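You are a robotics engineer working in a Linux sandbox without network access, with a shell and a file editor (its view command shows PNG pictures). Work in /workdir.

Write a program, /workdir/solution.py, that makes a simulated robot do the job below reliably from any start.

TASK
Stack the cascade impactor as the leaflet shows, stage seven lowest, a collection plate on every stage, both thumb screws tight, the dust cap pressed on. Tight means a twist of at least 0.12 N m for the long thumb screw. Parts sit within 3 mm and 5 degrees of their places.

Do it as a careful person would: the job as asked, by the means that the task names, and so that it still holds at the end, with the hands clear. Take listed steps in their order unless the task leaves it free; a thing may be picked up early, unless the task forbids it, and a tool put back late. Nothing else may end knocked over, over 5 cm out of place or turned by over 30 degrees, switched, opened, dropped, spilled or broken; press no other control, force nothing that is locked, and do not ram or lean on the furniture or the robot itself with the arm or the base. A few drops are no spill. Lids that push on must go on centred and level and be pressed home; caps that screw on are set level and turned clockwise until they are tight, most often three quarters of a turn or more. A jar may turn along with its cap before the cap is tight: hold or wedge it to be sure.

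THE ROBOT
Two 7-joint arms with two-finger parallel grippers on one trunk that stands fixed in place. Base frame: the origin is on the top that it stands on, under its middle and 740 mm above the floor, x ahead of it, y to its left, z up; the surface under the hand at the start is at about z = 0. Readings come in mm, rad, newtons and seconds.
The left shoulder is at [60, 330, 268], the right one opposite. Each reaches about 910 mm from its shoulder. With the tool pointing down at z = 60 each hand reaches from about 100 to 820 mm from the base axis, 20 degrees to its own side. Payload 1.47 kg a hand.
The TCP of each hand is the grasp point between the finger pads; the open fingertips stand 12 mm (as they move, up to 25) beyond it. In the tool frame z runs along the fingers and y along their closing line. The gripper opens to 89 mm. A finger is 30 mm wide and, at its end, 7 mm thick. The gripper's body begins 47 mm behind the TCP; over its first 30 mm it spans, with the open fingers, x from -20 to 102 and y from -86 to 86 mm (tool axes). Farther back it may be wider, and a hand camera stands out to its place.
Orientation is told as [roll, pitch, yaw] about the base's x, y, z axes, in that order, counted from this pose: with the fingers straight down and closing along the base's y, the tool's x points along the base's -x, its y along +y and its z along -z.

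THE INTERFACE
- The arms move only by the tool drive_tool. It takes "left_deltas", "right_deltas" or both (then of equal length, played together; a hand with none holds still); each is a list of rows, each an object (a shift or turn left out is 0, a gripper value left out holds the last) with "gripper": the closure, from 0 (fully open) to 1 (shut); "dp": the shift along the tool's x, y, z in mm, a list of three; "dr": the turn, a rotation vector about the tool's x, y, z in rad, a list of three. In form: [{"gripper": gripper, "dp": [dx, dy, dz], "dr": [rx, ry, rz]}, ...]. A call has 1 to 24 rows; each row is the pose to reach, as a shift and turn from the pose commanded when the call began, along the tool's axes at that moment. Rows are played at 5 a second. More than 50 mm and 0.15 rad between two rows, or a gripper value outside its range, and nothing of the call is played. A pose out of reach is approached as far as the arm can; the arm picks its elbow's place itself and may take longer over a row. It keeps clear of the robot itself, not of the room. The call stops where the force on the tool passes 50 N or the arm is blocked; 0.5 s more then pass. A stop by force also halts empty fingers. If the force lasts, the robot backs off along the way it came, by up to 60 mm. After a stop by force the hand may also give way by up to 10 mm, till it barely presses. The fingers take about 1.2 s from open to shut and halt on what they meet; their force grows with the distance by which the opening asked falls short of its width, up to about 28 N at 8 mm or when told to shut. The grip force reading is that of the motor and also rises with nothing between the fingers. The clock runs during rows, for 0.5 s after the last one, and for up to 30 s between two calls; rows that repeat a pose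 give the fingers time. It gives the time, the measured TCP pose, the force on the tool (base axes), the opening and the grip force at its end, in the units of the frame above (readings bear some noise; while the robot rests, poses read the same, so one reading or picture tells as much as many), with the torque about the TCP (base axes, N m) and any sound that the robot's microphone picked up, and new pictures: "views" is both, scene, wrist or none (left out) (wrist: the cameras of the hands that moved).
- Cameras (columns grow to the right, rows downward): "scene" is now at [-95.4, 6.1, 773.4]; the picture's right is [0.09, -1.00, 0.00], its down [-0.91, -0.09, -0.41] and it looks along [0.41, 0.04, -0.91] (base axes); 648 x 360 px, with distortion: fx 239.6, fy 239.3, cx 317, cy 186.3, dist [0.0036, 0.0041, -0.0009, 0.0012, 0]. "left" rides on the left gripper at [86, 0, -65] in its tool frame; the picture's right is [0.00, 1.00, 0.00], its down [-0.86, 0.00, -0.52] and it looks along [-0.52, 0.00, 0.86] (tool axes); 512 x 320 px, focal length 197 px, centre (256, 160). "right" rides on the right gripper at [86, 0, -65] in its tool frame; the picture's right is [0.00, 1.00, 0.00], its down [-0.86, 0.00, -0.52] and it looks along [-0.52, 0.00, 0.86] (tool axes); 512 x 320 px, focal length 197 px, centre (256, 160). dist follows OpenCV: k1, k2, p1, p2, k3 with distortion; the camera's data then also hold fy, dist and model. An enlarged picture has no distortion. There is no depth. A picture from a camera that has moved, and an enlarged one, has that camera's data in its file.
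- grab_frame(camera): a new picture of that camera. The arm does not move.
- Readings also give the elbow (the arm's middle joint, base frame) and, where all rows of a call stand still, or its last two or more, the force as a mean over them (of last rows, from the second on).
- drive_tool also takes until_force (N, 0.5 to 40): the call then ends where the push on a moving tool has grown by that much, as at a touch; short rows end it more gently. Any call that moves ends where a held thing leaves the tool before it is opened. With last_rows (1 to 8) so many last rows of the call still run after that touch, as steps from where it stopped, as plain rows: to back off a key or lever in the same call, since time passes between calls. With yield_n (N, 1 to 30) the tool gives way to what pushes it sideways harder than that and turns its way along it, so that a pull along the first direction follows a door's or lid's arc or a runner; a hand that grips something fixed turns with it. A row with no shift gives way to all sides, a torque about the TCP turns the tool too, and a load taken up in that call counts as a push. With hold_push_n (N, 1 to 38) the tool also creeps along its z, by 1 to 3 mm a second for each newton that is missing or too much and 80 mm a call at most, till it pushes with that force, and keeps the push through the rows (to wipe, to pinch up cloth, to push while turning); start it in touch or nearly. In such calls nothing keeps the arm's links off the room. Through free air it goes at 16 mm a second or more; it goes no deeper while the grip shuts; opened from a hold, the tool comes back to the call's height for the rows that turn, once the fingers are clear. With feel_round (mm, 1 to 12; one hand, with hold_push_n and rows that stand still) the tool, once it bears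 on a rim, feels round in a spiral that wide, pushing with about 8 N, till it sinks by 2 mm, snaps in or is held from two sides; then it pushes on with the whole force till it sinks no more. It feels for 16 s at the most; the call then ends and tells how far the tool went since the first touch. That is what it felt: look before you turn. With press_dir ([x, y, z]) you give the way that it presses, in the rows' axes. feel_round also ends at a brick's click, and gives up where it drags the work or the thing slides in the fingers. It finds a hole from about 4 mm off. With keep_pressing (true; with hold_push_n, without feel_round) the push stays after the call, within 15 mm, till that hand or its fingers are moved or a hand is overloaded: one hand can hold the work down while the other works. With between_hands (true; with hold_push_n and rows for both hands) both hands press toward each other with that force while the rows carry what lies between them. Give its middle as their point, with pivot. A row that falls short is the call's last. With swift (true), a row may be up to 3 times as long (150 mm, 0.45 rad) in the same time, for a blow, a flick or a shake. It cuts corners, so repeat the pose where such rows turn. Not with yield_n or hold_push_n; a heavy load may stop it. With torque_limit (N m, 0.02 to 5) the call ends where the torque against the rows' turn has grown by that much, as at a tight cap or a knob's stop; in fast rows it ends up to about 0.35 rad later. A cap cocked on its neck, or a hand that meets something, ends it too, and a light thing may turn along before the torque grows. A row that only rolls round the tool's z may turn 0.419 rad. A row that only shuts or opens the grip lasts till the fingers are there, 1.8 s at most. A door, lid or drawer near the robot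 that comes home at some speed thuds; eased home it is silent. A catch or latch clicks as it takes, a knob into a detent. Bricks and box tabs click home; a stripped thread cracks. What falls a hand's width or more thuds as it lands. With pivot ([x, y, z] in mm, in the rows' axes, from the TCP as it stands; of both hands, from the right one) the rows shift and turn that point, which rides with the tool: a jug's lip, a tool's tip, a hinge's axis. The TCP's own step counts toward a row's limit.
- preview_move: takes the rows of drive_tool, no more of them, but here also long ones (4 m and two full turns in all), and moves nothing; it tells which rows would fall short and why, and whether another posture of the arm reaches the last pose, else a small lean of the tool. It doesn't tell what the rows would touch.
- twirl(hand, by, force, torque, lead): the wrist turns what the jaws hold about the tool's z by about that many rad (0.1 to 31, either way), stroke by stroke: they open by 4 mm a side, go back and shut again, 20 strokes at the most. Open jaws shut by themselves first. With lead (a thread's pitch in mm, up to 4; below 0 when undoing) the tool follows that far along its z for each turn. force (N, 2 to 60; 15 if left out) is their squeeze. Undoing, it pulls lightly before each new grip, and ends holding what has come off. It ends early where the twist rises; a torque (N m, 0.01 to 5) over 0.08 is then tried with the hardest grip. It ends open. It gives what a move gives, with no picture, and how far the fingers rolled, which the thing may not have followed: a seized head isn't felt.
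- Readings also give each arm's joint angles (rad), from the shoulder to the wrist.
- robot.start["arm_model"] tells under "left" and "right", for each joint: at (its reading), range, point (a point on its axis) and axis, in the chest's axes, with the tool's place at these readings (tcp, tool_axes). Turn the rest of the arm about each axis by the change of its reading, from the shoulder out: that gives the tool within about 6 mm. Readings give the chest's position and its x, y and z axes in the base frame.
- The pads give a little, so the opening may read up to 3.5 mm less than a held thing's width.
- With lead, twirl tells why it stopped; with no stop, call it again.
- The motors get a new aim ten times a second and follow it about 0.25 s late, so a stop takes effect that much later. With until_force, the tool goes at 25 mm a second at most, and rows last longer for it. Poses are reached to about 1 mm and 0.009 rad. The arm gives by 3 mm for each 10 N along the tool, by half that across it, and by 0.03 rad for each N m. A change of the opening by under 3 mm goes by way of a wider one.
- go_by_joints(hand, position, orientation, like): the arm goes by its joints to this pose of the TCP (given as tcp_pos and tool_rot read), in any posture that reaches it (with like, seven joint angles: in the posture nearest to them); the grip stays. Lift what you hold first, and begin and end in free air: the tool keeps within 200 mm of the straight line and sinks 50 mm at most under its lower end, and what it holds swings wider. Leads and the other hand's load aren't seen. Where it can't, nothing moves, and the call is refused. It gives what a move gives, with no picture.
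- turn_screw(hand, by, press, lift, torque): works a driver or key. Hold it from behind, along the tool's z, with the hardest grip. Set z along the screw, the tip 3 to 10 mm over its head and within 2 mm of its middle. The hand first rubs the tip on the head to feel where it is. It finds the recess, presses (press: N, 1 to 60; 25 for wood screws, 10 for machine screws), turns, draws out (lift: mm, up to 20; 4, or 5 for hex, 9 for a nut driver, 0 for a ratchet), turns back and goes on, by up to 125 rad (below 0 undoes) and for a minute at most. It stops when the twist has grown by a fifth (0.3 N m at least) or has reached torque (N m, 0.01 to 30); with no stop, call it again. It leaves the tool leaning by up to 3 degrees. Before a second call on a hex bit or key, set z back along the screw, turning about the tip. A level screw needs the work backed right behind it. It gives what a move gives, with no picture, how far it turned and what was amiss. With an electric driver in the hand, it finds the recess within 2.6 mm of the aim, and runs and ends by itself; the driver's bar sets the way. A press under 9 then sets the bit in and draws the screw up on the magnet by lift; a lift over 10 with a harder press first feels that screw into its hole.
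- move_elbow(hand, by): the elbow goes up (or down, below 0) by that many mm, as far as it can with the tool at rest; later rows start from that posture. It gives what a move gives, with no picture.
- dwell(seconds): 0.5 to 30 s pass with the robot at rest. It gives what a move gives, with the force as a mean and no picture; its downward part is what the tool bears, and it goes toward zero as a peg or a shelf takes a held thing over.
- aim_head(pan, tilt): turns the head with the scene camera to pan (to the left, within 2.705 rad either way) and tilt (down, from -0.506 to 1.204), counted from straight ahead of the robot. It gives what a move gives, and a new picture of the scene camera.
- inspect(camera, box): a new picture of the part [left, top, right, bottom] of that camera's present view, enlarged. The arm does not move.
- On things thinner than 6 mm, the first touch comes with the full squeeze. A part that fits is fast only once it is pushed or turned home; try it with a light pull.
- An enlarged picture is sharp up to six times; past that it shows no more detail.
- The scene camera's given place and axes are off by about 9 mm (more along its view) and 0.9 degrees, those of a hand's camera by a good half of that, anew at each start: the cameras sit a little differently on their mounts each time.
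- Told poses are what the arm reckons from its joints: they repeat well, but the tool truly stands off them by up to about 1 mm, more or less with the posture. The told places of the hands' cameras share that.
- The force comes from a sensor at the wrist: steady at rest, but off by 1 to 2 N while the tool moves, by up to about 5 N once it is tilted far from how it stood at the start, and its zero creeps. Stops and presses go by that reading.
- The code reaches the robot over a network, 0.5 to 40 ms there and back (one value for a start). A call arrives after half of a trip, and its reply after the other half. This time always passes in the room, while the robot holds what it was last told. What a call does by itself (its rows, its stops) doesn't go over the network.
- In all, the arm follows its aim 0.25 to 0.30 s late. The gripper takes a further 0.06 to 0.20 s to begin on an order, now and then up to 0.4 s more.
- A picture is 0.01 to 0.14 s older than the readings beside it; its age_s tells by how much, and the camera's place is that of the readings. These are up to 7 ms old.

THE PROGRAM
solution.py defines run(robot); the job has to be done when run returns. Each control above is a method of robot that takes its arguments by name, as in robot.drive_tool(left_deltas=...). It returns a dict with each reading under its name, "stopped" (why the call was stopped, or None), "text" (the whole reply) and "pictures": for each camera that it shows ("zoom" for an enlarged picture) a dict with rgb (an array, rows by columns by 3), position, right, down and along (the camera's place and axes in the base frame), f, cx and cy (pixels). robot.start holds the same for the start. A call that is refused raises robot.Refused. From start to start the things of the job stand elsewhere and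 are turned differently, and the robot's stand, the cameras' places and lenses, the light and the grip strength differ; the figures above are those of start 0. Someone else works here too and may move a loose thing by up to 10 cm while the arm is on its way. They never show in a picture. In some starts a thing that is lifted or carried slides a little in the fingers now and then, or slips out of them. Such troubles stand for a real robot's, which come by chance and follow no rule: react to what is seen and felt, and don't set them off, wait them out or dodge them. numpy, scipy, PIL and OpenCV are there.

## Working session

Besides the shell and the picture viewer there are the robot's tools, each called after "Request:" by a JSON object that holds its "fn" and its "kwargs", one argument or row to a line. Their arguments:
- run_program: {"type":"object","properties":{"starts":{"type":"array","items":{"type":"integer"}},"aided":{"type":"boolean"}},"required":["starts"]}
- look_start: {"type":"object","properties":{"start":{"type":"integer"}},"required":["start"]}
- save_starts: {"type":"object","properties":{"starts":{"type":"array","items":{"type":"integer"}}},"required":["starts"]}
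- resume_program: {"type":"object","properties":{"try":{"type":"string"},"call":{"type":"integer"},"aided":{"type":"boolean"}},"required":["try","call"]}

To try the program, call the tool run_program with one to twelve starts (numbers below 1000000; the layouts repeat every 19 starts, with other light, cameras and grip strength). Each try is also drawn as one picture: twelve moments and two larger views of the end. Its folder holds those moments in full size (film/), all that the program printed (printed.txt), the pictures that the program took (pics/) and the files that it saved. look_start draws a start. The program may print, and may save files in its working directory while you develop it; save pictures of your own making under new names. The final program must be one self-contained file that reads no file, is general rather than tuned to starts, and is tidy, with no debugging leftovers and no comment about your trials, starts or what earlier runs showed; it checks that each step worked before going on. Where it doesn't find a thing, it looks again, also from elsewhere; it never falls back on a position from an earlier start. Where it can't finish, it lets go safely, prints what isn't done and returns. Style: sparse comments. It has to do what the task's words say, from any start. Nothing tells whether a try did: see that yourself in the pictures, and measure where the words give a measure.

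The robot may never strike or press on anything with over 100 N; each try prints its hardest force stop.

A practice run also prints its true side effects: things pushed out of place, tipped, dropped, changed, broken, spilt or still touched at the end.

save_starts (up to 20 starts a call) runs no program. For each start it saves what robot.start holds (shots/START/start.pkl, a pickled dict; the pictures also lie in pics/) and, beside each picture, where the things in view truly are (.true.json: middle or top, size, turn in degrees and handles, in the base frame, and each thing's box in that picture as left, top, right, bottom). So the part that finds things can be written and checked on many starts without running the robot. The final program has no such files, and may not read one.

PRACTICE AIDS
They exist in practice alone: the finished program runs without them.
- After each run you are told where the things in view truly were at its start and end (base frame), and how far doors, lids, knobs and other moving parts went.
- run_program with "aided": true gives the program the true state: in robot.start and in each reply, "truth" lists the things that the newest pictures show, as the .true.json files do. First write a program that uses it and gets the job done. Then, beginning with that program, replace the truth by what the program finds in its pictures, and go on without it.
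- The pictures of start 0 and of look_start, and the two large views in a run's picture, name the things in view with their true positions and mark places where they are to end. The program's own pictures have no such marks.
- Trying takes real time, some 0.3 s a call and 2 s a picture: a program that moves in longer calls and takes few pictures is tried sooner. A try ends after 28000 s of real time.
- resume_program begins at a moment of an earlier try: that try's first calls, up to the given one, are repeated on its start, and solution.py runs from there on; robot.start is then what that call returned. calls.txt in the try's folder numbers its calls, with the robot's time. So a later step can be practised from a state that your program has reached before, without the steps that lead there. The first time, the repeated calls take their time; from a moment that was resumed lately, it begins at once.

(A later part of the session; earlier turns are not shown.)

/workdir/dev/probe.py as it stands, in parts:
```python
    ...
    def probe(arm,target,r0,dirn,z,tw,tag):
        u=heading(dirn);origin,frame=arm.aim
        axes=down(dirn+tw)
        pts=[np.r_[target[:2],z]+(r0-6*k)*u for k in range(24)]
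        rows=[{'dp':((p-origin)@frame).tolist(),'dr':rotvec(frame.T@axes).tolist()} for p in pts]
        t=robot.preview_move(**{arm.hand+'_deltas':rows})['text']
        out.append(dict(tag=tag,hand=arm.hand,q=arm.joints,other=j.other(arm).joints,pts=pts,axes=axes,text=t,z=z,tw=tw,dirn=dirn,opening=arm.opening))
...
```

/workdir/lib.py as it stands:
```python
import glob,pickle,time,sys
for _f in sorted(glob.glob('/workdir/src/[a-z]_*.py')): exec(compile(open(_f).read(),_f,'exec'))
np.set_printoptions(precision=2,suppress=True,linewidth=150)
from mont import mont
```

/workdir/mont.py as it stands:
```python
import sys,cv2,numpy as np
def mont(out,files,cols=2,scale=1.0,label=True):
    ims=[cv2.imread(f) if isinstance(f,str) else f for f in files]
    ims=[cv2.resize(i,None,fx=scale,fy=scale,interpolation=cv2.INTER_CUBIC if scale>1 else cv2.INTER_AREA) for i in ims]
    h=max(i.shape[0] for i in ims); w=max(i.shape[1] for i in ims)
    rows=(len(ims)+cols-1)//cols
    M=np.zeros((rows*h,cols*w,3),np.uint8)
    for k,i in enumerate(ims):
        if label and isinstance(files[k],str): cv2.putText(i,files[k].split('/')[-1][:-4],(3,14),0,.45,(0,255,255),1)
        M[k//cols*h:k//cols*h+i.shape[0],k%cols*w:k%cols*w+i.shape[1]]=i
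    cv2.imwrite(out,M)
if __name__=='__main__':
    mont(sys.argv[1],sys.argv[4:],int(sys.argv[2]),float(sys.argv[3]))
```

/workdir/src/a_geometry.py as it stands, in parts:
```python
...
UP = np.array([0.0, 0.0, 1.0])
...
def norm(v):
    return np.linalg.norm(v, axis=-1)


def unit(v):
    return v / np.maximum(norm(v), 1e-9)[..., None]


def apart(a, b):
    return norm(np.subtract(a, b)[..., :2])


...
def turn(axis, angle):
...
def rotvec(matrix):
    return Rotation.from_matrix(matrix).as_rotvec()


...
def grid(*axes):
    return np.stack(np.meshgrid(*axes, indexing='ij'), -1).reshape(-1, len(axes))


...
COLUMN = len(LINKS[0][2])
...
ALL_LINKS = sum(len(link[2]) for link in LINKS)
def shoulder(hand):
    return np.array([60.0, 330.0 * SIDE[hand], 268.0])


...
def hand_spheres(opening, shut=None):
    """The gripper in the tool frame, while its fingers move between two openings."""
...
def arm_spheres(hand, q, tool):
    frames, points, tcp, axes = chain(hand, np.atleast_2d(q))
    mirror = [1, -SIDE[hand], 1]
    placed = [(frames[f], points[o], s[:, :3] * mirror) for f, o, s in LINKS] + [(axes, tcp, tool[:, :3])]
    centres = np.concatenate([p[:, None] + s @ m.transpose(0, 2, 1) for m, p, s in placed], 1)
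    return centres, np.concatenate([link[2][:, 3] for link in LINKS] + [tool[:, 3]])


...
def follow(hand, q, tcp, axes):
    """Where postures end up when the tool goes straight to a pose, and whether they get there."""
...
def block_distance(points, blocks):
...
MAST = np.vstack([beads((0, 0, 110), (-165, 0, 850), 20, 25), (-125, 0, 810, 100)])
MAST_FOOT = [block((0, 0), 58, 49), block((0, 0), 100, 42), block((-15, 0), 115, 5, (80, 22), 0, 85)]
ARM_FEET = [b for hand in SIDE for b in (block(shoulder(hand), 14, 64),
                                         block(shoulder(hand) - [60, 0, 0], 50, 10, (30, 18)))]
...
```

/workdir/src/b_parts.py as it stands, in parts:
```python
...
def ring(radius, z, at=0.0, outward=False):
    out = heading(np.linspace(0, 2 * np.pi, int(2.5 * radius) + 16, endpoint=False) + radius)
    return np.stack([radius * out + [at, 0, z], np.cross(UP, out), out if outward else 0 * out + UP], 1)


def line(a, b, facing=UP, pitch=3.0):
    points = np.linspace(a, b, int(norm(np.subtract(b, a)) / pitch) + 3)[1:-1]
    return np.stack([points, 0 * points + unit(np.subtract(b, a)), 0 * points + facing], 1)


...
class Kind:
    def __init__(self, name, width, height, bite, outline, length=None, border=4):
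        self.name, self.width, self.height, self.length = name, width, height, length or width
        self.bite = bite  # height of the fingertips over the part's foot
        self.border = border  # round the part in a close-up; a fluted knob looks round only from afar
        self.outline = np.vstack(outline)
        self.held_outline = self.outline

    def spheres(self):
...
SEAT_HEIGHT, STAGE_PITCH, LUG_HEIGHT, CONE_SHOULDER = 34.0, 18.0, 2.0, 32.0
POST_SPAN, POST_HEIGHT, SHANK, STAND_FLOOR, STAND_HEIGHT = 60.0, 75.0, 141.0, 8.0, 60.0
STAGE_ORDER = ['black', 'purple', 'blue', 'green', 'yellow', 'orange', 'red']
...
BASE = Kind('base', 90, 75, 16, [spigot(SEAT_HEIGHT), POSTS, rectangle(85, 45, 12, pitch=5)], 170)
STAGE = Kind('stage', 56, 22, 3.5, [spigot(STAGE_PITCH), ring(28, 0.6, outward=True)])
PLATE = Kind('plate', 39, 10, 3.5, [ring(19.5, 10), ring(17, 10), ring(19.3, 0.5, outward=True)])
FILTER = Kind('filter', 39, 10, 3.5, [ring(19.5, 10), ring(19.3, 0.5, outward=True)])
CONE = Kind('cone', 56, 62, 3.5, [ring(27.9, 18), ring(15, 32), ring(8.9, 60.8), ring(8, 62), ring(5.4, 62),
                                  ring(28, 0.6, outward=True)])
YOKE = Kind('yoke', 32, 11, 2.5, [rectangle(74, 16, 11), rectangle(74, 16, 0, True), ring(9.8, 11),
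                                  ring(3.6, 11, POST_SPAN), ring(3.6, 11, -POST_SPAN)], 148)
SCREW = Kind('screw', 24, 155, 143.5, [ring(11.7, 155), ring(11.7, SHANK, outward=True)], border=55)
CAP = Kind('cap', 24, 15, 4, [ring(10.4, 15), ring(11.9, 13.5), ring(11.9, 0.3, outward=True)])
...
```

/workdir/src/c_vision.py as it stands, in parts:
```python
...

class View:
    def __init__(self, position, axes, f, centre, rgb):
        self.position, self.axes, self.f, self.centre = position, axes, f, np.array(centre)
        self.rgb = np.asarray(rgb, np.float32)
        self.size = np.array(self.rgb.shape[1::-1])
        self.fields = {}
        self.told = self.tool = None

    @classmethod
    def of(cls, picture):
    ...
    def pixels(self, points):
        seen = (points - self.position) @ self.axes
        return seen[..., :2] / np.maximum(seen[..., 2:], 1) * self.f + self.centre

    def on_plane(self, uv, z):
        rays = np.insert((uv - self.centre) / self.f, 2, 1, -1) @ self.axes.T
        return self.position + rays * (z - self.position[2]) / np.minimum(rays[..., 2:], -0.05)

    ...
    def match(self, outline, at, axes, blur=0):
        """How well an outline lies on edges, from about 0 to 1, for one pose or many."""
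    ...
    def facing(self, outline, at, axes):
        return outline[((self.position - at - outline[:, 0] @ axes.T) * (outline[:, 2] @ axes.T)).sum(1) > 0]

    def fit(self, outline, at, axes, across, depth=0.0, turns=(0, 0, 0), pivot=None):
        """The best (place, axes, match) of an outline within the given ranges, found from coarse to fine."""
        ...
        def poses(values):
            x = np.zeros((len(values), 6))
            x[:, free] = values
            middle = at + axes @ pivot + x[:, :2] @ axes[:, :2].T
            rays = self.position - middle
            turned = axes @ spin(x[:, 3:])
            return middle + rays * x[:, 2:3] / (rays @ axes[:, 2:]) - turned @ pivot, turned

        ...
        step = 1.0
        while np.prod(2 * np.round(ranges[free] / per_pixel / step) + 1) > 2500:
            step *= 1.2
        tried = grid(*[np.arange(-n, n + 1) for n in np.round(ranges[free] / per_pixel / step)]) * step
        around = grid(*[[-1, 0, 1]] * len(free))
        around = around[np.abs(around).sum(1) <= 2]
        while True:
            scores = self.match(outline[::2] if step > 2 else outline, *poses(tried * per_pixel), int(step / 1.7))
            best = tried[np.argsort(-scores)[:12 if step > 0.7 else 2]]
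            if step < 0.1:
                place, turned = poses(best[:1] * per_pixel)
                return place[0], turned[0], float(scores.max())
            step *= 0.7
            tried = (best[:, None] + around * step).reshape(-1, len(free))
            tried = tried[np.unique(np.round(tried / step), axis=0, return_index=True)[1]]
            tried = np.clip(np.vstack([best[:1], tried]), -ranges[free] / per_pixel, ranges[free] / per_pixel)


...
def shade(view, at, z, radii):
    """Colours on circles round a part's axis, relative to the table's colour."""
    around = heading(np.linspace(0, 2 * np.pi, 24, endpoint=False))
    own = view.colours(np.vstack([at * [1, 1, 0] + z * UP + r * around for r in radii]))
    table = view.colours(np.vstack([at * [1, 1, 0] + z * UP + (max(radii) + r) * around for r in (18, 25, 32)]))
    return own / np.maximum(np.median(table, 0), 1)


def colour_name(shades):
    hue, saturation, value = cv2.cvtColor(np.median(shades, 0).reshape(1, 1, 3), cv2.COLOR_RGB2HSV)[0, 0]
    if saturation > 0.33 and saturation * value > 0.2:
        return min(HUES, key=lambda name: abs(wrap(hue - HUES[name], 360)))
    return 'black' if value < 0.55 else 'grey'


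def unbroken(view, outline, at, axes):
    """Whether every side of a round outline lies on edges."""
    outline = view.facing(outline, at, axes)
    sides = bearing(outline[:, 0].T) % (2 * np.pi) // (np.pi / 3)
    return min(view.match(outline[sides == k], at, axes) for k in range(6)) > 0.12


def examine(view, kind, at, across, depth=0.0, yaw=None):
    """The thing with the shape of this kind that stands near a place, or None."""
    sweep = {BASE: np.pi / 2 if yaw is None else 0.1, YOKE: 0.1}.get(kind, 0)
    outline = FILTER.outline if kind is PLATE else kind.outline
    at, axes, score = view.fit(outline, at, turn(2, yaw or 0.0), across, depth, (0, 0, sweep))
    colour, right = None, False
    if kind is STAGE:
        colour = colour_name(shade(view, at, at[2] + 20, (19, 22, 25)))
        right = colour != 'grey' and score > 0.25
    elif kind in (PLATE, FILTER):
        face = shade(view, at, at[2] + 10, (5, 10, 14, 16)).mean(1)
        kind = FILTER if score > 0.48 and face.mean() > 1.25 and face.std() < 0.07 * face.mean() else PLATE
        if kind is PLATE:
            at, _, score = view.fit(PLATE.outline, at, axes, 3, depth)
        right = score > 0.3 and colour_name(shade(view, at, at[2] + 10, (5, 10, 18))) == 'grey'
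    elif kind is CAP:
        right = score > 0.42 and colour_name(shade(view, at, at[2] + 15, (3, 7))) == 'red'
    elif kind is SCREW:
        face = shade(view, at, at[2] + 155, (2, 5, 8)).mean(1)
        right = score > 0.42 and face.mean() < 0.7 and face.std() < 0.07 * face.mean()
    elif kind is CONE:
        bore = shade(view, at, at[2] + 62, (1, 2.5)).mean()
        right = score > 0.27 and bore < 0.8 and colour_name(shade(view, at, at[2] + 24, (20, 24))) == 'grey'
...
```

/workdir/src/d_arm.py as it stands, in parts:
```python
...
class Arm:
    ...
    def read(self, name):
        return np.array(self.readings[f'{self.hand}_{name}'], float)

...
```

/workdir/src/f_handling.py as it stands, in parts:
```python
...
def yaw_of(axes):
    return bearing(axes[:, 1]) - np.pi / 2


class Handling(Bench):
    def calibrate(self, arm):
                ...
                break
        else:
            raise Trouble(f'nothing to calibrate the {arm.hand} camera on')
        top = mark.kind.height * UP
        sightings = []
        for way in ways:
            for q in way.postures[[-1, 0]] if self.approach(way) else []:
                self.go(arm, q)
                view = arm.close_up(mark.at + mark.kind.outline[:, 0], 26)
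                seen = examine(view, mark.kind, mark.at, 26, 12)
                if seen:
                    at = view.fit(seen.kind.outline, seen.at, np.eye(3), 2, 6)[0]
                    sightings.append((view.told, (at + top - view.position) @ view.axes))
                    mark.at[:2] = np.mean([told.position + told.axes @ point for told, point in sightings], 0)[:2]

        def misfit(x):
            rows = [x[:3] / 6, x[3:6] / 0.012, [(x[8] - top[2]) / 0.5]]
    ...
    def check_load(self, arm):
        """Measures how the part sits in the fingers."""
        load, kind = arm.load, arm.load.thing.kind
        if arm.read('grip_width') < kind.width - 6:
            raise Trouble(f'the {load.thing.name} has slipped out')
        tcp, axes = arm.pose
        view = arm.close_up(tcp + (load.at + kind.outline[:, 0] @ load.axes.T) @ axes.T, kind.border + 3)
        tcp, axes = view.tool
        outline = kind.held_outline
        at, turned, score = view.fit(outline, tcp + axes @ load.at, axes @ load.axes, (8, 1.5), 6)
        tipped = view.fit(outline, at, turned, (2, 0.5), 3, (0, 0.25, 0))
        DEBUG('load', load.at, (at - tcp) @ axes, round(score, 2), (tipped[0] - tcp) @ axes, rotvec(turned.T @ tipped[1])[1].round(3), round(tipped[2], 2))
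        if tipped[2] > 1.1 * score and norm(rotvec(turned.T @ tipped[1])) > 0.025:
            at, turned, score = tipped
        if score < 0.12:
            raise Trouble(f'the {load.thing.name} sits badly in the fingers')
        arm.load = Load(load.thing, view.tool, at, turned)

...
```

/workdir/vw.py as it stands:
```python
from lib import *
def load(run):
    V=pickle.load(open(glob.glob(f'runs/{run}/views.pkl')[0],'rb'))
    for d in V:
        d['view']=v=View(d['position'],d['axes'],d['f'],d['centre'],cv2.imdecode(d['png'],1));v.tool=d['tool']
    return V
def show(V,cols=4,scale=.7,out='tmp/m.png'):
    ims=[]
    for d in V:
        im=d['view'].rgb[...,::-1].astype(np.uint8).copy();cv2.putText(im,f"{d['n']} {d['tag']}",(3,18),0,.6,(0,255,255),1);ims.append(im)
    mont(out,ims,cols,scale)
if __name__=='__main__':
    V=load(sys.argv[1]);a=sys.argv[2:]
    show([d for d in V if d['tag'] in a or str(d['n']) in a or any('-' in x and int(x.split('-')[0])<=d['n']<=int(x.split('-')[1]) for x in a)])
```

```bash
cd /workdir && cat > t16.py <<'E'
from lib import *
import re
P=pickle.load(open('runs/018_start80/probe.pkl','rb'))
print(P[0]['text'][:400])
for p in P:
    m=re.search(r'row (\d+)[^(]*\(row (\d+): ([^;]*); short by ([\d.]+)',p['text'])
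    if not m: print(p['tag'],p['z'],p['tw'],'free');continue
    k=int(m[2])-1;short=float(m[4])
    if k==0: print(p['tag'],p['z'],p['tw'],'row1',m[3][-16:],short);continue
    q=p['q'][None]
    for _ in range(4): q,ok=follow('left',q,p['pts'][0],p['axes'])
    pt=p['pts'][k]+short*unit(p['pts'][0]-p['pts'][1])
    q,ok=follow('left',q,pt,p['axes'])
    c,r=arm_spheres('left',q,hand_spheres(p['opening']));c=c[0]
    oc,orr=arm_spheres('right',p['other'],hand_spheres(89));o=np.vstack([np.c_[oc[0],orr],MAST])
    G=norm(c[:,None]-o[:,:3])-r[:,None]-o[:,3];i,jj=np.unravel_index(G.argmin(),G.shape)
    print(p['tag'],p['z'],p['tw'],m[3][-16:],'r=%.0f'%apart(pt,shoulder('right') if p['tag']=='other' else [0,0,0]),'gap %.0f'%G.min(),i-ALL_LINKS,jj,'foot %.0f'%(block_distance(c[COLUMN:],MAST_FOOT+ARM_FEET)-r[COLUMN:]).min(),c[i].round())
E
OMP_NUM_THREADS=1 python3 t16.py
```

```text
left hand would fall short: row 1, 2, 3, 4, 5, 6, 7, 8, 9, 10, 11, 12, 13, 14, 15, 16, 17, 18, 19, 20, 21, 22, 23, 24 (row 1: the arm would meet the other arm; short by 188.0 mm and 0.0 rad; no clear posture reaches the last pose from here)
other 30 0 row1 et the other arm 188.0
other 30 -0.8 row1 et the other arm 216.0
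other 30 0.8 et the other arm r=178 gap 11 -5 9 foot 80 [ 124. -164.  277.]
other 30 1.57 et the other arm r=177 gap 10 -5 9 foot 71 [ 124. -165.  277.]
other 30 2.3 et the other arm r=177 gap 10 -5 9 foot 78 [ 124. -165.  277.]
other 30 3.1 et the other arm r=177 gap 10 -5 9 foot 86 [ 124. -165.  277.]
other 180 0 row1 et the other arm 71.0
other 180 -0.8 row1 et the other arm 85.0
other 180 0.8 et the other arm r=191 gap 8 0 9 foot 134 [ 164. -228.  252.]
other 180 1.57 et the other arm r=203 gap 5 12 9 foot 112 [ 118. -180.  278.]
other 180 2.3 et the other arm r=189 gap 5 12 9 foot 116 [ 143. -193.  278.]
other 180 3.1 et the other arm r=197 gap 29 -1 9 foot 112 [ 131. -146.  277.]
other 260 0 row1 et the other arm 16.0
other 260 -0.8 et the other arm r=210 gap 4 0 11 foot 155 [  59. -167.  332.]
other 260 0.8 et the other arm r=194 gap 7 12 11 foot 176 [  92. -167.  358.]
other 260 1.57 et the other arm r=216 gap 22 11 10 foot 157 [ 121. -172.  322.]
other 260 2.3 et the other arm r=183 gap 15 11 10 foot 167 [ 143. -203.  322.]
other 260 3.1 et the other arm r=190 gap 27 -1 11 foot 164 [ 129. -153.  357.]
other 340 0 et the other arm r=205 gap 1 0 12 foot 177 [ 104. -217.  412.]
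other 340 -0.8 et the other arm r=183 gap -24 0 12 foot 175 [  49. -192.  412.]
other 340 0.8 et the other arm r=179 gap 0 11 12 foot 182 [  82. -183.  402.]
other 340 1.57 et the other arm r=190 gap 15 11 12 foot 180 [ 112. -197.  402.]
other 340 2.3 et the other arm r=169 gap 14 3 10 foot 182 [ 121. -203.  321.]
other 340 3.1 et the other arm r=157 gap 10 21 12 foot 182 [  74. -165.  402.]
other 30 0 the robot's body r=172 gap 18 0 3 foot 68 [  92. -248.  102.]
other 30 -0.8 et the other arm r=129 gap 2 -5 9 foot 32 [ 107. -210.  277.]
other 30 0.8 et the other arm r=129 gap 2 -5 9 foot 32 [ 107. -210.  277.]
other 30 1.57 the robot's body r=147 gap 16 -5 9 foot 45 [ 113. -193.  277.]
other 30 2.3 et the other arm r=130 gap 2 -5 9 foot 32 [ 107. -209.  277.]
other 30 3.1 et the other arm r=130 gap 2 -5 9 foot 53 [ 107. -209.  277.]
other 180 0 et the other arm r=202 gap 10 0 9 foot 109 [ 103. -220.  252.]
other 180 -0.8 et the other arm r=199 gap 12 0 9 foot 110 [  55. -177.  252.]
other 180 0.8 et the other arm r=161 gap 0 12 9 foot 153 [  80. -197.  278.]
other 180 1.57 et the other arm r=154 gap 0 12 9 foot 141 [ 101. -226.  278.]
other 180 2.3 et the other arm r=156 gap 24 -1 9 foot 139 [ 116. -185.  277.]
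other 180 3.1 et the other arm r=150 gap 18 22 9 foot 147 [  76. -173.  278.]
other 260 0 et the other arm r=153 gap 5 0 10 foot 174 [  85. -266.  332.]
other 260 -0.8 et the other arm r=178 gap 7 0 10 foot 170 [  47. -197.  332.]
other 260 0.8 et the other arm r=157 gap 13 10 9 foot 183 [  81. -200.  291.]
other 260 1.57 et the other arm r=145 gap 10 10 9 foot 185 [  98. -232.  291.]
other 260 2.3 et the other arm r=122 gap 22 7 9 foot 184 [ 108. -249.  271.]
other 260 3.1 et the other arm r=122 gap 5 17 9 foot 184 [  72. -211.  271.]
other 340 0 et the other arm r=103 gap 1 0 13 foot 171 [  67. -312.  412.]
other 340 -0.8 et the other arm r=146 gap 10 0 12 foot 173 [  36. -227.  412.]
other 340 0.8 et the other arm r=133 gap 27 8 10 foot 185 [  82. -227.  335.]
other 340 1.57 et the other arm r=98 gap 10 3 10 foot 186 [  75. -262.  321.]
other 340 2.3 free
other 340 3.1 et the other arm r=97 gap 6 13 10 foot 185 [  64. -238.  321.]
mast 30 0 the robot's body r=124 gap -2 0 60 foot -36 [ 40.   0. 102.]
mast 30 0 row1 et the other arm 85.0
mast 30 1.57 the robot's body r=108 gap 20 12 60 foot -27 [ 66.  -0. 128.]
mast 30 1.57 row1 et the other arm 202.0
mast 30 3.1 the robot's body r=72 gap 15 -1 60 foot -27 [ 72.   0. 127.]
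mast 30 3.1 row1 et the other arm 122.0
mast 110 0 the robot's body r=103 gap -8 0 63 foot 18 [ 19.   0. 182.]
mast 110 0 row1 et the other arm 84.0
mast 110 1.57 the robot's body r=77 gap 3 11 62 foot -17 [ 30.   0. 172.]
mast 110 1.57 row1 et the other arm 150.0
mast 110 3.1 free
mast 110 3.1 row1 et the other arm 117.0
mast 200 0 the robot's body r=80 gap -9 0 67 foot 62 [ -4.   0. 272.]
mast 200 0 row1 et the other arm 72.0
mast 200 1.57 free
mast 200 1.57 row1 et the other arm 101.0
mast 200 3.1 free
mast 200 3.1 row1 et the other arm 67.0
```

```bash
cd /workdir && cat > t17.py <<'E'
from vw import *
V={d['n']:d for d in load('015_start80')}
ims=[]
for n in (563,567):
    d=V[n];v=d['view'];tcp,ax=v.tool;at=tcp+ax@d['load'][1];uv=v.pixels(at).astype(int);print(n,at,uv,v.f,d['load'][1],norm(at-v.position)/v.f)
    c=v.rgb[uv[1]-90:uv[1]+70,uv[0]-70:uv[0]+70]
    ims.append(cv2.resize(np.clip(c/255,0,1)**.6*255,None,fx=4,fy=4,interpolation=cv2.INTER_CUBIC).clip(0,255).astype(np.uint8)[...,::-1])
mont('tmp/m.png',ims,2,1)
E
OMP_NUM_THREADS=1 python3 t17.py
```

```text
563 [297.81 212.76 238.92] [258 166] 1187.7 [  0.     0.   168.42] 0.20884131996891397
567 [297.61 213.2  208.88] [258 166] 1187.7 [  0.     0.   168.42] 0.20884131996891395
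```

View /workdir/tmp/m.png

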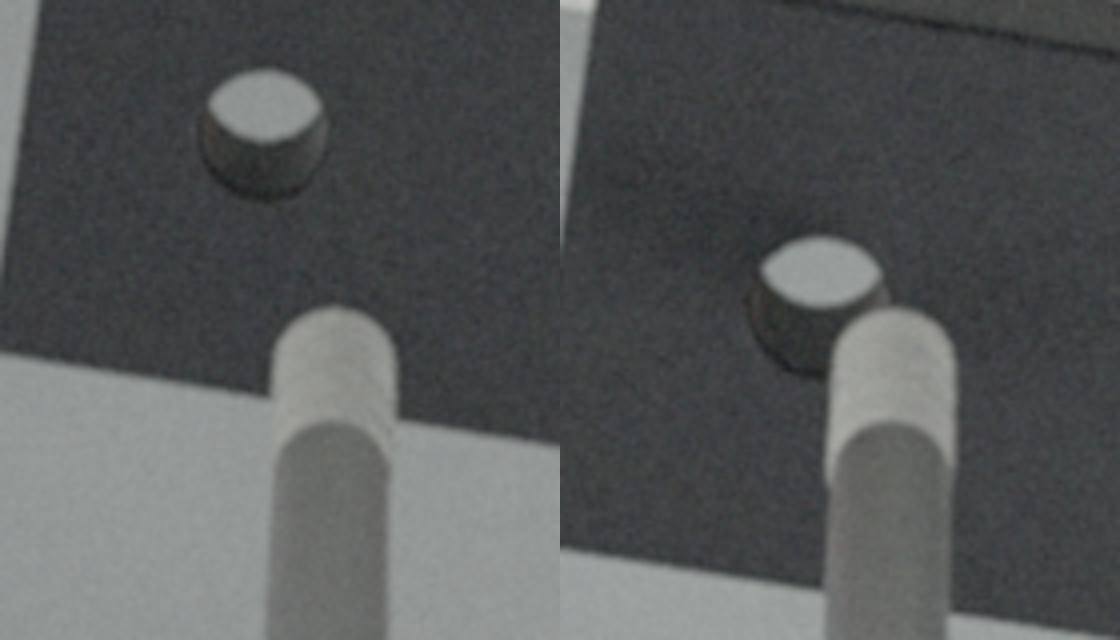

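```bash
cd /workdir && cat > t18.py <<'E'
from vw import *
V={d['n']:d for d in load('015_start80')}
def tip(r=3,rs=2.65,L=16):
    fl=[line((0,s*q,a),(0,s*q,b),(-1,0,0),2) for s in(1,-1) for q,a,b in((r,0,L),(rs,L+4,40))]
    return np.vstack(fl+[ring(r,0,outward=True),ring(rs,L,outward=True)]*2)
def hole(r=3.6):
    low=ring(r,-11,outward=True)*[[1],[1],[-1]]
    return np.vstack([ring(r,0),low])
for n in (563,567):
    d=V[n];v=d['view'];tcp,ax=v.tool;at=tcp+ax@d['load'][1];A=ax@d['load'][2]
    res=[]
    for r in (2.9,3,3.1):
        for rs in (2.4,2.5,2.6,2.7):
            for L in (14,15,16,17):
                f=v.fit(tip(r,rs,L),at,A,4,pivot=np.zeros(3));res.append((round(f[2],3),r,rs,L,(f[0]-tcp)@ax))
    res.sort(key=lambda x:-x[0]);print(res[:4])
    for r in (3.4,3.5,3.6,3.7,3.8):
        f=v.fit(hole(r),np.r_[at[:2],203],np.eye(3),7,pivot=np.zeros(3));print(r,f[0],round(f[2],2))
for n in (562,566):
    v=V[n]['view']
    f=v.fit(YOKE.outline,np.array([259.5,167,192]),turn(2,.87),4,4,(0,0,.05));print(f[0],yaw_of(f[1]),f[2])
    f=v.fit(YOKE.outline,f[0],f[1],2,3,(0,.12,.03));print(f[0],rotvec(turn(2,-.87)@f[1])*100,f[2])
for n in (562,564,566,568):
    d=V[n];v=d['view'];tcp,ax=v.tool;at=tcp+ax@d['load'][1];A=ax@d['load'][2]
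    for r in (11.4,11.7,12):
      for h in (13,14,15):
        o=np.vstack([ring(r,155),ring(r,155-h,outward=True)])
        f=v.fit(o,at,A,(5,1.5),5);print(n,r,h,(f[0]-tcp)@ax,round(f[2],2),end=' | ')
      print()
for n in (528,534,540,546,551):
    v=V[n]['view'];at=np.array([42,-203,8.]) if n<550 else np.array([-23,-182,8.])
    for r in (11.1,11.4,11.7):
        o=np.vstack([ring(r,155),ring(r,141,outward=True)]);f=v.fit(o,at,np.eye(3),8,12);print(n,r,f[0],round(f[2],2),end=' | ')
    face=shade(v,f[0],f[0][2]+155,(2,5,8)).mean(1);print(face.mean(),face.std()/face.mean(),unbroken(v,o,f[0],f[1]))
E
OMP_NUM_THREADS=1 python3 t18.py
```

```text
[(0.615, 3, 2.4, 14, array([ -0.13,   2.63, 168.42])), (0.608, 3.1, 2.4, 14, array([ -0.13,   2.61, 168.42])), (0.599, 3.1, 2.5, 14, array([ -0.19,   2.57, 168.42])), (0.596, 3, 2.5, 14, array([ -0.16,   2.59, 168.42]))]
3.4 [298.06 214.17 203.  ] 0.34
3.5 [298.19 214.17 203.  ] 0.39
3.6 [298.31 214.06 203.  ] 0.41
3.7 [298.53 214.03 203.  ] 0.53
3.8 [298.5  213.92 203.  ] 0.56
[(0.649, 3.1, 2.4, 14, array([ -0.13,   2.57, 168.42])), (0.646, 3.1, 2.5, 14, array([ -0.19,   2.57, 168.42])), (0.636, 3, 2.4, 14, array([ -0.13,   2.59, 168.42])), (0.633, 3.1, 2.6, 14, array([ -0.26,   2.54, 168.42]))]
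3.4 [293.92 212.26 203.  ] 0.28
3.5 [298.57 214.26 203.  ] 0.27
3.6 [298.6  214.03 203.  ] 0.32
3.7 [298.74 214.02 203.  ] 0.39
3.8 [298.82 213.96 203.  ] 0.47
[260.29 167.17 192.  ] 0.8640083899629949 0.42257237434387207
[260.18 167.17 191.75] [ 0.   0.  -0.6] 0.42258745431900024
[260.36 167.36 191.33] 0.8625586049668854 0.384939581155777
[259.09 167.88 188.35] [0.02 5.34 1.57] 0.3903081715106964
562 11.4 13 [ -5.16   0.3  172.43] 0.5 | 562 11.4 14 [ -6.47   0.37 173.42] 0.49 | 562 11.4 15 [ -6.71   0.3  173.42] 0.43 | 
562 11.7 13 [ -6.18   0.34 173.42] 0.52 | 562 11.7 14 [ -6.52   0.39 173.42] 0.47 | 562 11.7 15 [ -6.79   0.33 173.42] 0.38 | 
562 12 13 [ -6.32   0.39 173.42] 0.46 | 562 12 14 [ -6.58   0.38 173.42] 0.39 | 562 12 15 [ -6.19   0.39 173.42] 0.31 | 
564 11.4 13 [ -2.82   0.19 170.24] 0.46 | 564 11.4 14 [ -5.22   0.44 172.06] 0.38 | 564 11.4 15 [ -2.81   0.19 170.23] 0.32 | 
564 11.7 13 [ -4.54   0.21 171.8 ] 0.45 | 564 11.7 14 [ -6.72   0.3  173.42] 0.39 | 564 11.7 15 [ -3.6    0.37 171.07] 0.32 | 
564 12 13 [ -6.04   0.33 173.19] 0.5 | 564 12 14 [ -6.32   0.31 173.41] 0.34 | 564 12 15 [ -6.04   0.34 173.2 ] 0.34 | 
566 11.4 13 [ -5.29   0.2  172.5 ] 0.5 | 566 11.4 14 [ -6.53   0.27 173.42] 0.48 | 566 11.4 15 [ -6.81   0.25 173.42] 0.42 | 
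566 11.7 13 [ -6.23   0.3  173.42] 0.51 | 566 11.7 14 [ -6.6    0.3  173.42] 0.46 | 566 11.7 15 [ -6.84   0.31 173.42] 0.37 | 
566 12 13 [ -6.24   0.27 173.42] 0.45 | 566 12 14 [ -6.89   0.19 173.42] 0.38 | 566 12 15 [ -6.28   0.29 173.42] 0.29 | 
568 11.4 13 [ -2.87   0.17 170.27] 0.47 | 568 11.4 14 [ -5.25   0.45 172.07] 0.37 | 568 11.4 15 [ -2.91   0.15 170.3 ] 0.34 | 
568 11.7 13 [ -4.54   0.19 171.81] 0.45 | 568 11.7 14 [ -6.67   0.26 173.38] 0.39 | 568 11.7 15 [ -3.78   0.35 171.21] 0.32 | 
568 12 13 [ -6.09   0.32 173.23] 0.49 | 568 12 14 [ -6.02   0.34 173.19] 0.34 | 568 12 15 [ -5.93   0.34 173.12] 0.34 | 
528 11.1 [  43.08 -202.13    7.03] 0.66 | 528 11.4 [  44.43 -200.46    2.91] 0.68 | 528 11.7 [  45.58 -198.88   -0.63] 0.68 | 0.4614775 0.028548228 True
534 11.1 [  41.92 -202.31    6.52] 0.57 | 534 11.4 [  39.8  -201.2     2.35] 0.59 | 534 11.7 [  38.   -200.13   -1.46] 0.6 | 0.52204627 0.032400716 True
540 11.1 [  43.42 -204.27    5.83] 0.56 | 540 11.4 [  44.35 -205.75    2.71] 0.58 | 540 11.7 [  45.2  -207.35   -0.57] 0.6 | 0.40348688 0.048274506 True
546 11.1 [  42.45 -203.5     7.51] 0.59 | 546 11.4 [  41.23 -205.4     3.54] 0.61 | 546 11.7 [  40.27 -207.22   -0.23] 0.61 | 0.5311654 0.028341254 True
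551 11.1 [ -21.72 -181.8     6.73] 0.64 | 551 11.4 [ -21.36 -180.25    3.96] 0.65 | 551 11.7 [ -20.66 -178.14   -0.03] 0.67 | 0.45411703 0.034330584 True
```

```bash
cd /workdir && cat > t19.py <<'E'
exec(open('t18.py').read().split('for n in (563')[0])
for n in (563,567):
    d=V[n];v=d['view'];tcp,ax=v.tool;at=tcp+ax@d['load'][1];A=ax@d['load'][2]
    res=[]
    for r in (3,3.1):
        for rs in (2.3,2.4,2.5,2.6):
            for L in (12,13,14,14.5):
                f=v.fit(tip(r,rs,L),at,A,4,pivot=np.zeros(3));res.append((round(f[2],3),r,rs,L))
    res.sort(key=lambda x:-x[0]);print(res[:4])
    for r in (3.7,3.75,3.8,3.9,4,4.1):
        f=v.fit(hole(r),np.r_[at[:2],203],np.eye(3),7,pivot=np.zeros(3));print(r,f[0],round(f[2],2))
d=V[564];v=d['view'];tcp,ax=v.tool;at=tcp+ax@d['load'][1];A=ax@d['load'][2]
im=(np.clip(v.rgb/255,0,1)**.45*255).astype(np.uint8);im=cv2.resize(im,None,fx=2,fy=2)[...,::-1].copy()
for o,c in((ring(11,155),(0,0,255)),(ring(12,141),(0,255,0)),(ring(12,143),(255,0,0))):
    for p in v.pixels(at+o[:,0]@A.T): cv2.circle(im,tuple((2*p+.5).round().astype(int).tolist()),2,c,-1)
cv2.imwrite('tmp/m.png',im)
E
OMP_NUM_THREADS=1 python3 t19.py
```

```text
[(0.615, 3, 2.4, 14), (0.609, 3.1, 2.3, 13), (0.608, 3.1, 2.4, 14), (0.599, 3, 2.3, 14)]
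3.7 [298.53 214.03 203.  ] 0.53
3.75 [298.52 213.98 203.  ] 0.55
3.8 [298.5  213.92 203.  ] 0.56
3.9 [298.52 213.9  203.  ] 0.55
4 [298.57 213.87 203.  ] 0.46
4.1 [298.5 213.7 203. ] 0.38
[(0.649, 3.1, 2.4, 14), (0.647, 3.1, 2.3, 13), (0.646, 3.1, 2.5, 14), (0.637, 3.1, 2.4, 13)]
3.7 [298.74 214.02 203.  ] 0.39
3.75 [298.79 214.02 203.  ] 0.44
3.8 [298.82 213.96 203.  ] 0.47
3.9 [298.79 213.93 203.  ] 0.44
4 [298.74 213.79 203.  ] 0.36
4.1 [298.84 213.71 203.  ] 0.27
```

View /workdir/tmp/m.png

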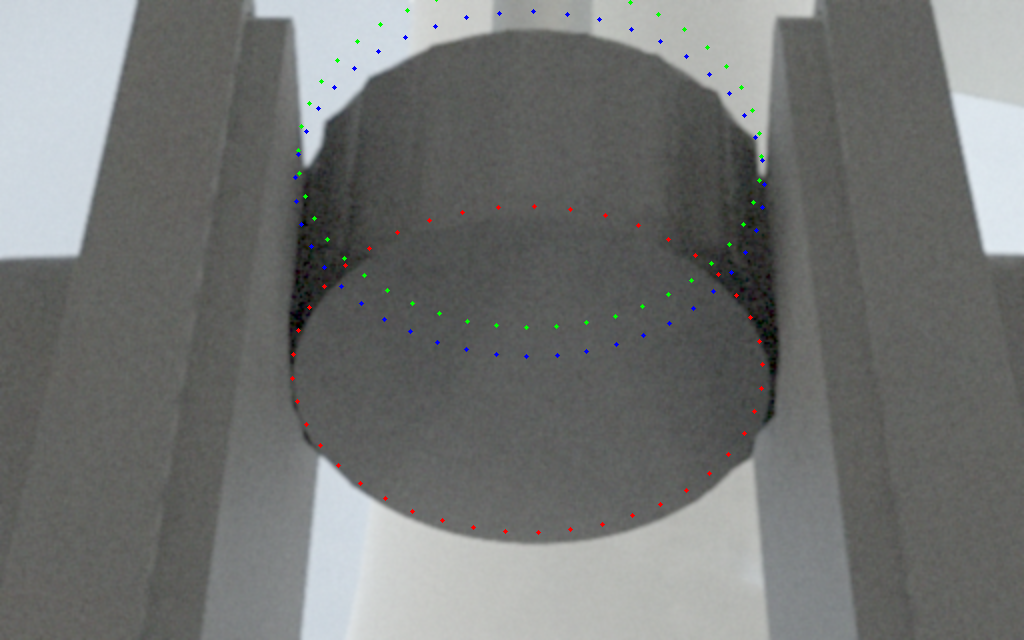

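```bash
cd /workdir && cat > t20.py <<'E'
from vw import *
ims=[]
for run,ns in (('014_start80',(109,118,420)),('014_start82',(92,160)),('014_start78',None)):
    V=load(run)
    if ns is None: ns=[d['n'] for d in V if d['tag']=='calibrate'][-6:]
    ims+=[d for d in V if d['n'] in ns]
V=load('014_start80');ims+=[d for d in V if d['n'] in (131,)]
show(ims,4,.6)
E
OMP_NUM_THREADS=1 python3 t20.py; tail -5 runs/014_start78/debug.txt | cut -c1-400
```

```text
39 calib right plate 6 [ 1.    2.59 18.08] [ 8.02 -5.97 -0.73] [277.01  59.82  10.03] [  0.46   0.49   1.11  -0.05  -0.61  -0.88   0.58  -0.09   3.98  -1.58  -0.23  -3.14 -13.51  -0.74   0.9   25.27  23.52  -0.23]
```

View /workdir/tmp/m.png

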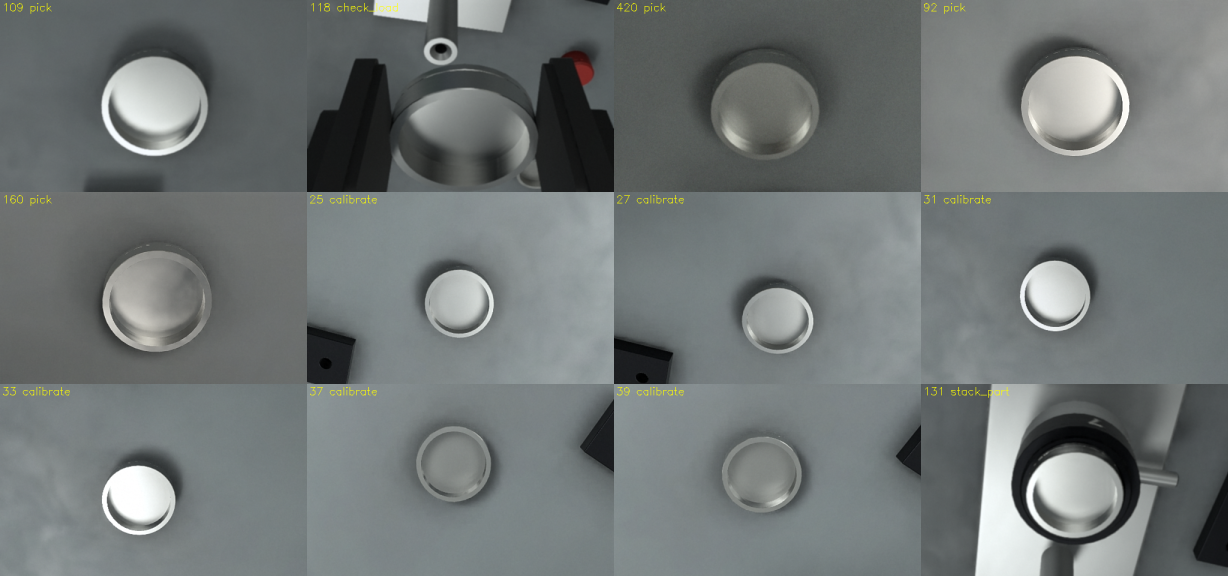

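```bash
cd /workdir && python3 - <<'E'
p='src/c_vision.py';s=open(p).read()
old=s[s.index("            best = tried[np.argsort(-scores)[:12"):s.index("            step *= 0.7")]
new='''            best = distinct(tried[np.argsort(-scores)[:300]], 1.5 * max(step, 1), 14 if step > 0.7 else 3)
            if step < 0.1:
                place, turned = poses(best[:1] * per_pixel)
                return place[0], turned[0], float(scores.max())
'''
s=s.replace(old,new)
s=s.replace('''            tried = (best[:, None] + around * step).reshape(-1, len(free))
            tried = tried[np.unique(np.round(tried / step), axis=0, return_index=True)[1]]
            tried = np.clip(np.vstack([best[:1], tried]), -ranges[free] / per_pixel, ranges[free] / per_pixel)
''','''            tried = (best[:, None] + around * step).reshape(-1, len(free))
            tried = np.clip(tried, -ranges[free] / per_pixel, ranges[free] / per_pixel)
''')
s=s.replace('''class View:
''','''def distinct(ranked, spacing, count):
    kept = []
    while len(ranked) and len(kept) < count:
        kept.append(ranked[0])
        ranked = ranked[norm(ranked - ranked[0]) > spacing]
    return np.array(kept)


class View:
''',1)
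old=s[s.index("    outline = FILTER.outline if kind is PLATE"):s.index("    colour, right = None, False")]
s=s.replace(old,'''    if kind in (PLATE, FILTER):
        foot, _, score = view.fit(FILTER.outline, at, np.eye(3), across, depth)
        face = shade(view, foot, foot[2] + 10, (5, 10, 14, 16)).mean(1)
        kind = FILTER if score > 0.48 and face.mean() > 1.25 and face.std() < 0.07 * face.mean() else PLATE
    at, axes, score = view.fit(kind.outline, at, turn(2, yaw or 0.0), across, depth, (0, 0, sweep))
''')
old=s[s.index("        face = shade(view, at, at[2] + 10, (5, 10, 14, 16)).mean(1)\n        kind"):s.index("        right = score > 0.3 and colour_name(shade(view, at, at[2] + 10")]
s=s.replace(old,'')
open(p,'w').write(s)
p='src/b_parts.py';s=open(p).read()
s=s.replace("60.0, 75.0, 141.0, 8.0, 60.0","60.0, 75.0, 143.0, 8.0, 60.0")
s=s.replace("ring(3.6, 11, POST_SPAN), ring(3.6, 11, -POST_SPAN)","ring(3.8, 11, POST_SPAN), ring(3.8, 11, -POST_SPAN)")
s=s.replace("[ring(11.7, 155), ring(11.7, SHANK, outward=True)], border=55)","[ring(11.1, 155), ring(11.8, SHANK + 0.6, outward=True)], border=35)")
s=s.replace("        self.held_outline = self.outline\n","")
open(p,'w').write(s)
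p='src/f_handling.py';s=open(p).read()
s=s.replace("kind.held_outline","kind.outline")
open(p,'w').write(s)
E
cat > t21.py <<'E'
from vw import *
import re
from multiprocessing import Pool
K={k.name:k for k in (BASE,STAGE,PLATE,FILTER,CONE,YOKE,SCREW,CAP)}
cases=[]
for run in('014_start80','014_start82','015_start80','013_start80'):
    V={d['n']:d for d in load(run)}
    for l in open(f'runs/{run}/debug.txt'):
        m=re.match(r'(\d+) seen (.*) (left|right) \[([^\]]*)\]',l)
        if m and m[2]!='yoke': cases.append((run,int(m[1]),K[m[2].split()[-1]].name,np.array(m[4].split(),float),V[int(m[1])]['view']))
cases+=[('78',d['n'],'plate',np.array([277,60,0.]),d['view']) for d in load('014_start78') if d['tag']=='calibrate']
def one(i):
    run,n,k,at,v=cases[i];rng=np.random.default_rng(i);R=[];t=time.time()
    for _ in range(4):
        s=examine(v,K[k],at+np.r_[rng.uniform(-8,8,2),0],24,4);R.append(s)
    if any(s is None for s in R): return f'{run} {n} {k} NONE {[s and round(s.score,2) for s in R]}'
    P=np.array([v.on_plane(v.pixels(s.at+K[k].height*UP),at[2]+K[k].height) for s in R]);sp=np.ptp(P,axis=0).max()
    if sp>.3 or min(s.score for s in R)<.5 or any(s.kind.name!=k for s in R) or k=='screw': return f'{run} {n} {k} {sp:.2f} {[round(s.score,2) for s in R]} z{R[0].at[2]:.1f} {(time.time()-t)/4:.2f}s'
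with Pool(2) as p: print(len(cases));[print(x) for x in p.map(one,range(len(cases))) if x]
E
OMP_NUM_THREADS=1 python3 t21.py
```

```text
49
014_start80 221 plate 0.04 [0.4, 0.4, 0.4, 0.4] z4.0 0.04s
014_start80 268 plate 0.03 [0.42, 0.41, 0.41, 0.41] z-4.0 0.05s
014_start80 531 screw 0.02 [0.57, 0.57, 0.58, 0.58] z8.4 0.01s
014_start80 537 screw 0.01 [0.59, 0.59, 0.59, 0.59] z8.0 0.02s
014_start80 546 screw 0.01 [0.59, 0.59, 0.59, 0.59] z8.3 0.02s
014_start80 551 screw 0.02 [0.54, 0.55, 0.54, 0.55] z7.8 0.02s
014_start80 556 screw 0.04 [0.59, 0.59, 0.59, 0.59] z8.1 0.02s
014_start80 561 screw 0.01 [0.55, 0.55, 0.55, 0.54] z7.9 0.02s
014_start80 566 screw 0.04 [0.58, 0.58, 0.58, 0.58] z8.3 0.02s
014_start80 577 screw 0.01 [0.6, 0.61, 0.61, 0.61] z8.2 0.02s
014_start80 582 screw 0.02 [0.54, 0.54, 0.54, 0.53] z8.1 0.02s
014_start82 92 plate 0.02 [0.38, 0.38, 0.38, 0.38] z4.0 0.04s
014_start82 204 plate 2.99 [0.61, 0.61, 0.31, 0.31] z1.9 0.04s
014_start82 252 plate 2.09 [0.62, 0.63, 0.62, 0.33] z1.7 0.04s
015_start80 528 screw 0.05 [0.7, 0.7, 0.7, 0.7] z7.4 0.01s
015_start80 534 screw 0.05 [0.61, 0.61, 0.61, 0.6] z7.1 0.01s
015_start80 540 screw 0.05 [0.6, 0.6, 0.6, 0.6] z6.2 0.01s
015_start80 546 screw 0.05 [0.62, 0.61, 0.61, 0.61] z7.8 0.01s
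015_start80 551 screw 0.06 [0.68, 0.68, 0.68, 0.68] z7.4 0.01s
78 25 plate 0.08 [0.42, 0.42, 0.42, 0.42] z4.0 0.04s
78 27 plate 0.05 [0.4, 0.39, 0.4, 0.4] z4.0 0.04s
78 31 plate 0.04 [0.43, 0.43, 0.43, 0.43] z4.0 0.04s
78 33 plate 0.02 [0.4, 0.4, 0.4, 0.4] z4.0 0.04s
78 37 plate 0.04 [0.42, 0.42, 0.42, 0.42] z4.0 0.03s
78 39 plate 0.12 [0.39, 0.39, 0.39, 0.39] z-1.1 0.03s
```

```bash
cd /workdir && cat > t22.py <<'E'
exec(open('t21.py').read().split('def one')[0])
ims=[]
for run,n,k,at,v in cases:
    if (run[-2:],n) in(('80',221),('80',268),('82',92),('82',204),('78',27),('78',39)):
        s=examine(v,K[k],at,24,4);im=v.rgb.astype(np.uint8)[...,::-1].copy()
        for p in v.pixels(s.at+v.facing(PLATE.outline,s.at,np.eye(3))[:,0]): cv2.circle(im,tuple(p.round().astype(int).tolist()),1,(0,0,255),-1)
        uv=v.pixels(s.at+8*UP).astype(int);ims.append(im[max(uv[1]-120,0):uv[1]+120,uv[0]-120:uv[0]+120][:235])
        best=max([v.fit(PLATE.outline,at*[0,0,1]+s.at*[1,1,0]+d,np.eye(3),2,6) for d in grid([-4,-2,0,2,4],[-4,-2,0,2,4],[0])],key=lambda f:f[2]);print(run,n,s.at,s.score,best[0],best[2])
mont('tmp/m.png',[cv2.resize(i,(240,235)) for i in ims],6,1)
E
OMP_NUM_THREADS=1 python3 t22.py
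```

```text
014_start80 221 [202.02 -74.31   4.  ] 0.40186581015586853 [202.02 -73.84   5.15] 0.4063805639743805
014_start80 268 [291.74 -92.84  -4.  ] 0.4135783016681671 [285.82 -95.33   0.4 ] 0.4985867738723755
014_start82 92 [ 479.21 -382.23    4.  ] 0.38339483737945557 [ 479.28 -382.09    4.34] 0.3826051354408264
014_start82 204 [ 339.16 -511.12   -0.95] 0.3172096312046051 [ 340.05 -514.36    1.76] 0.6063964366912842
78 27 [280.73  55.02   4.  ] 0.3967227041721344 [281.43  54.65   6.  ] 0.40150949358940125
78 39 [270.63  61.05  -0.34] 0.3866758346557617 [270.85  61.09  -1.03] 0.38907843828201294
```

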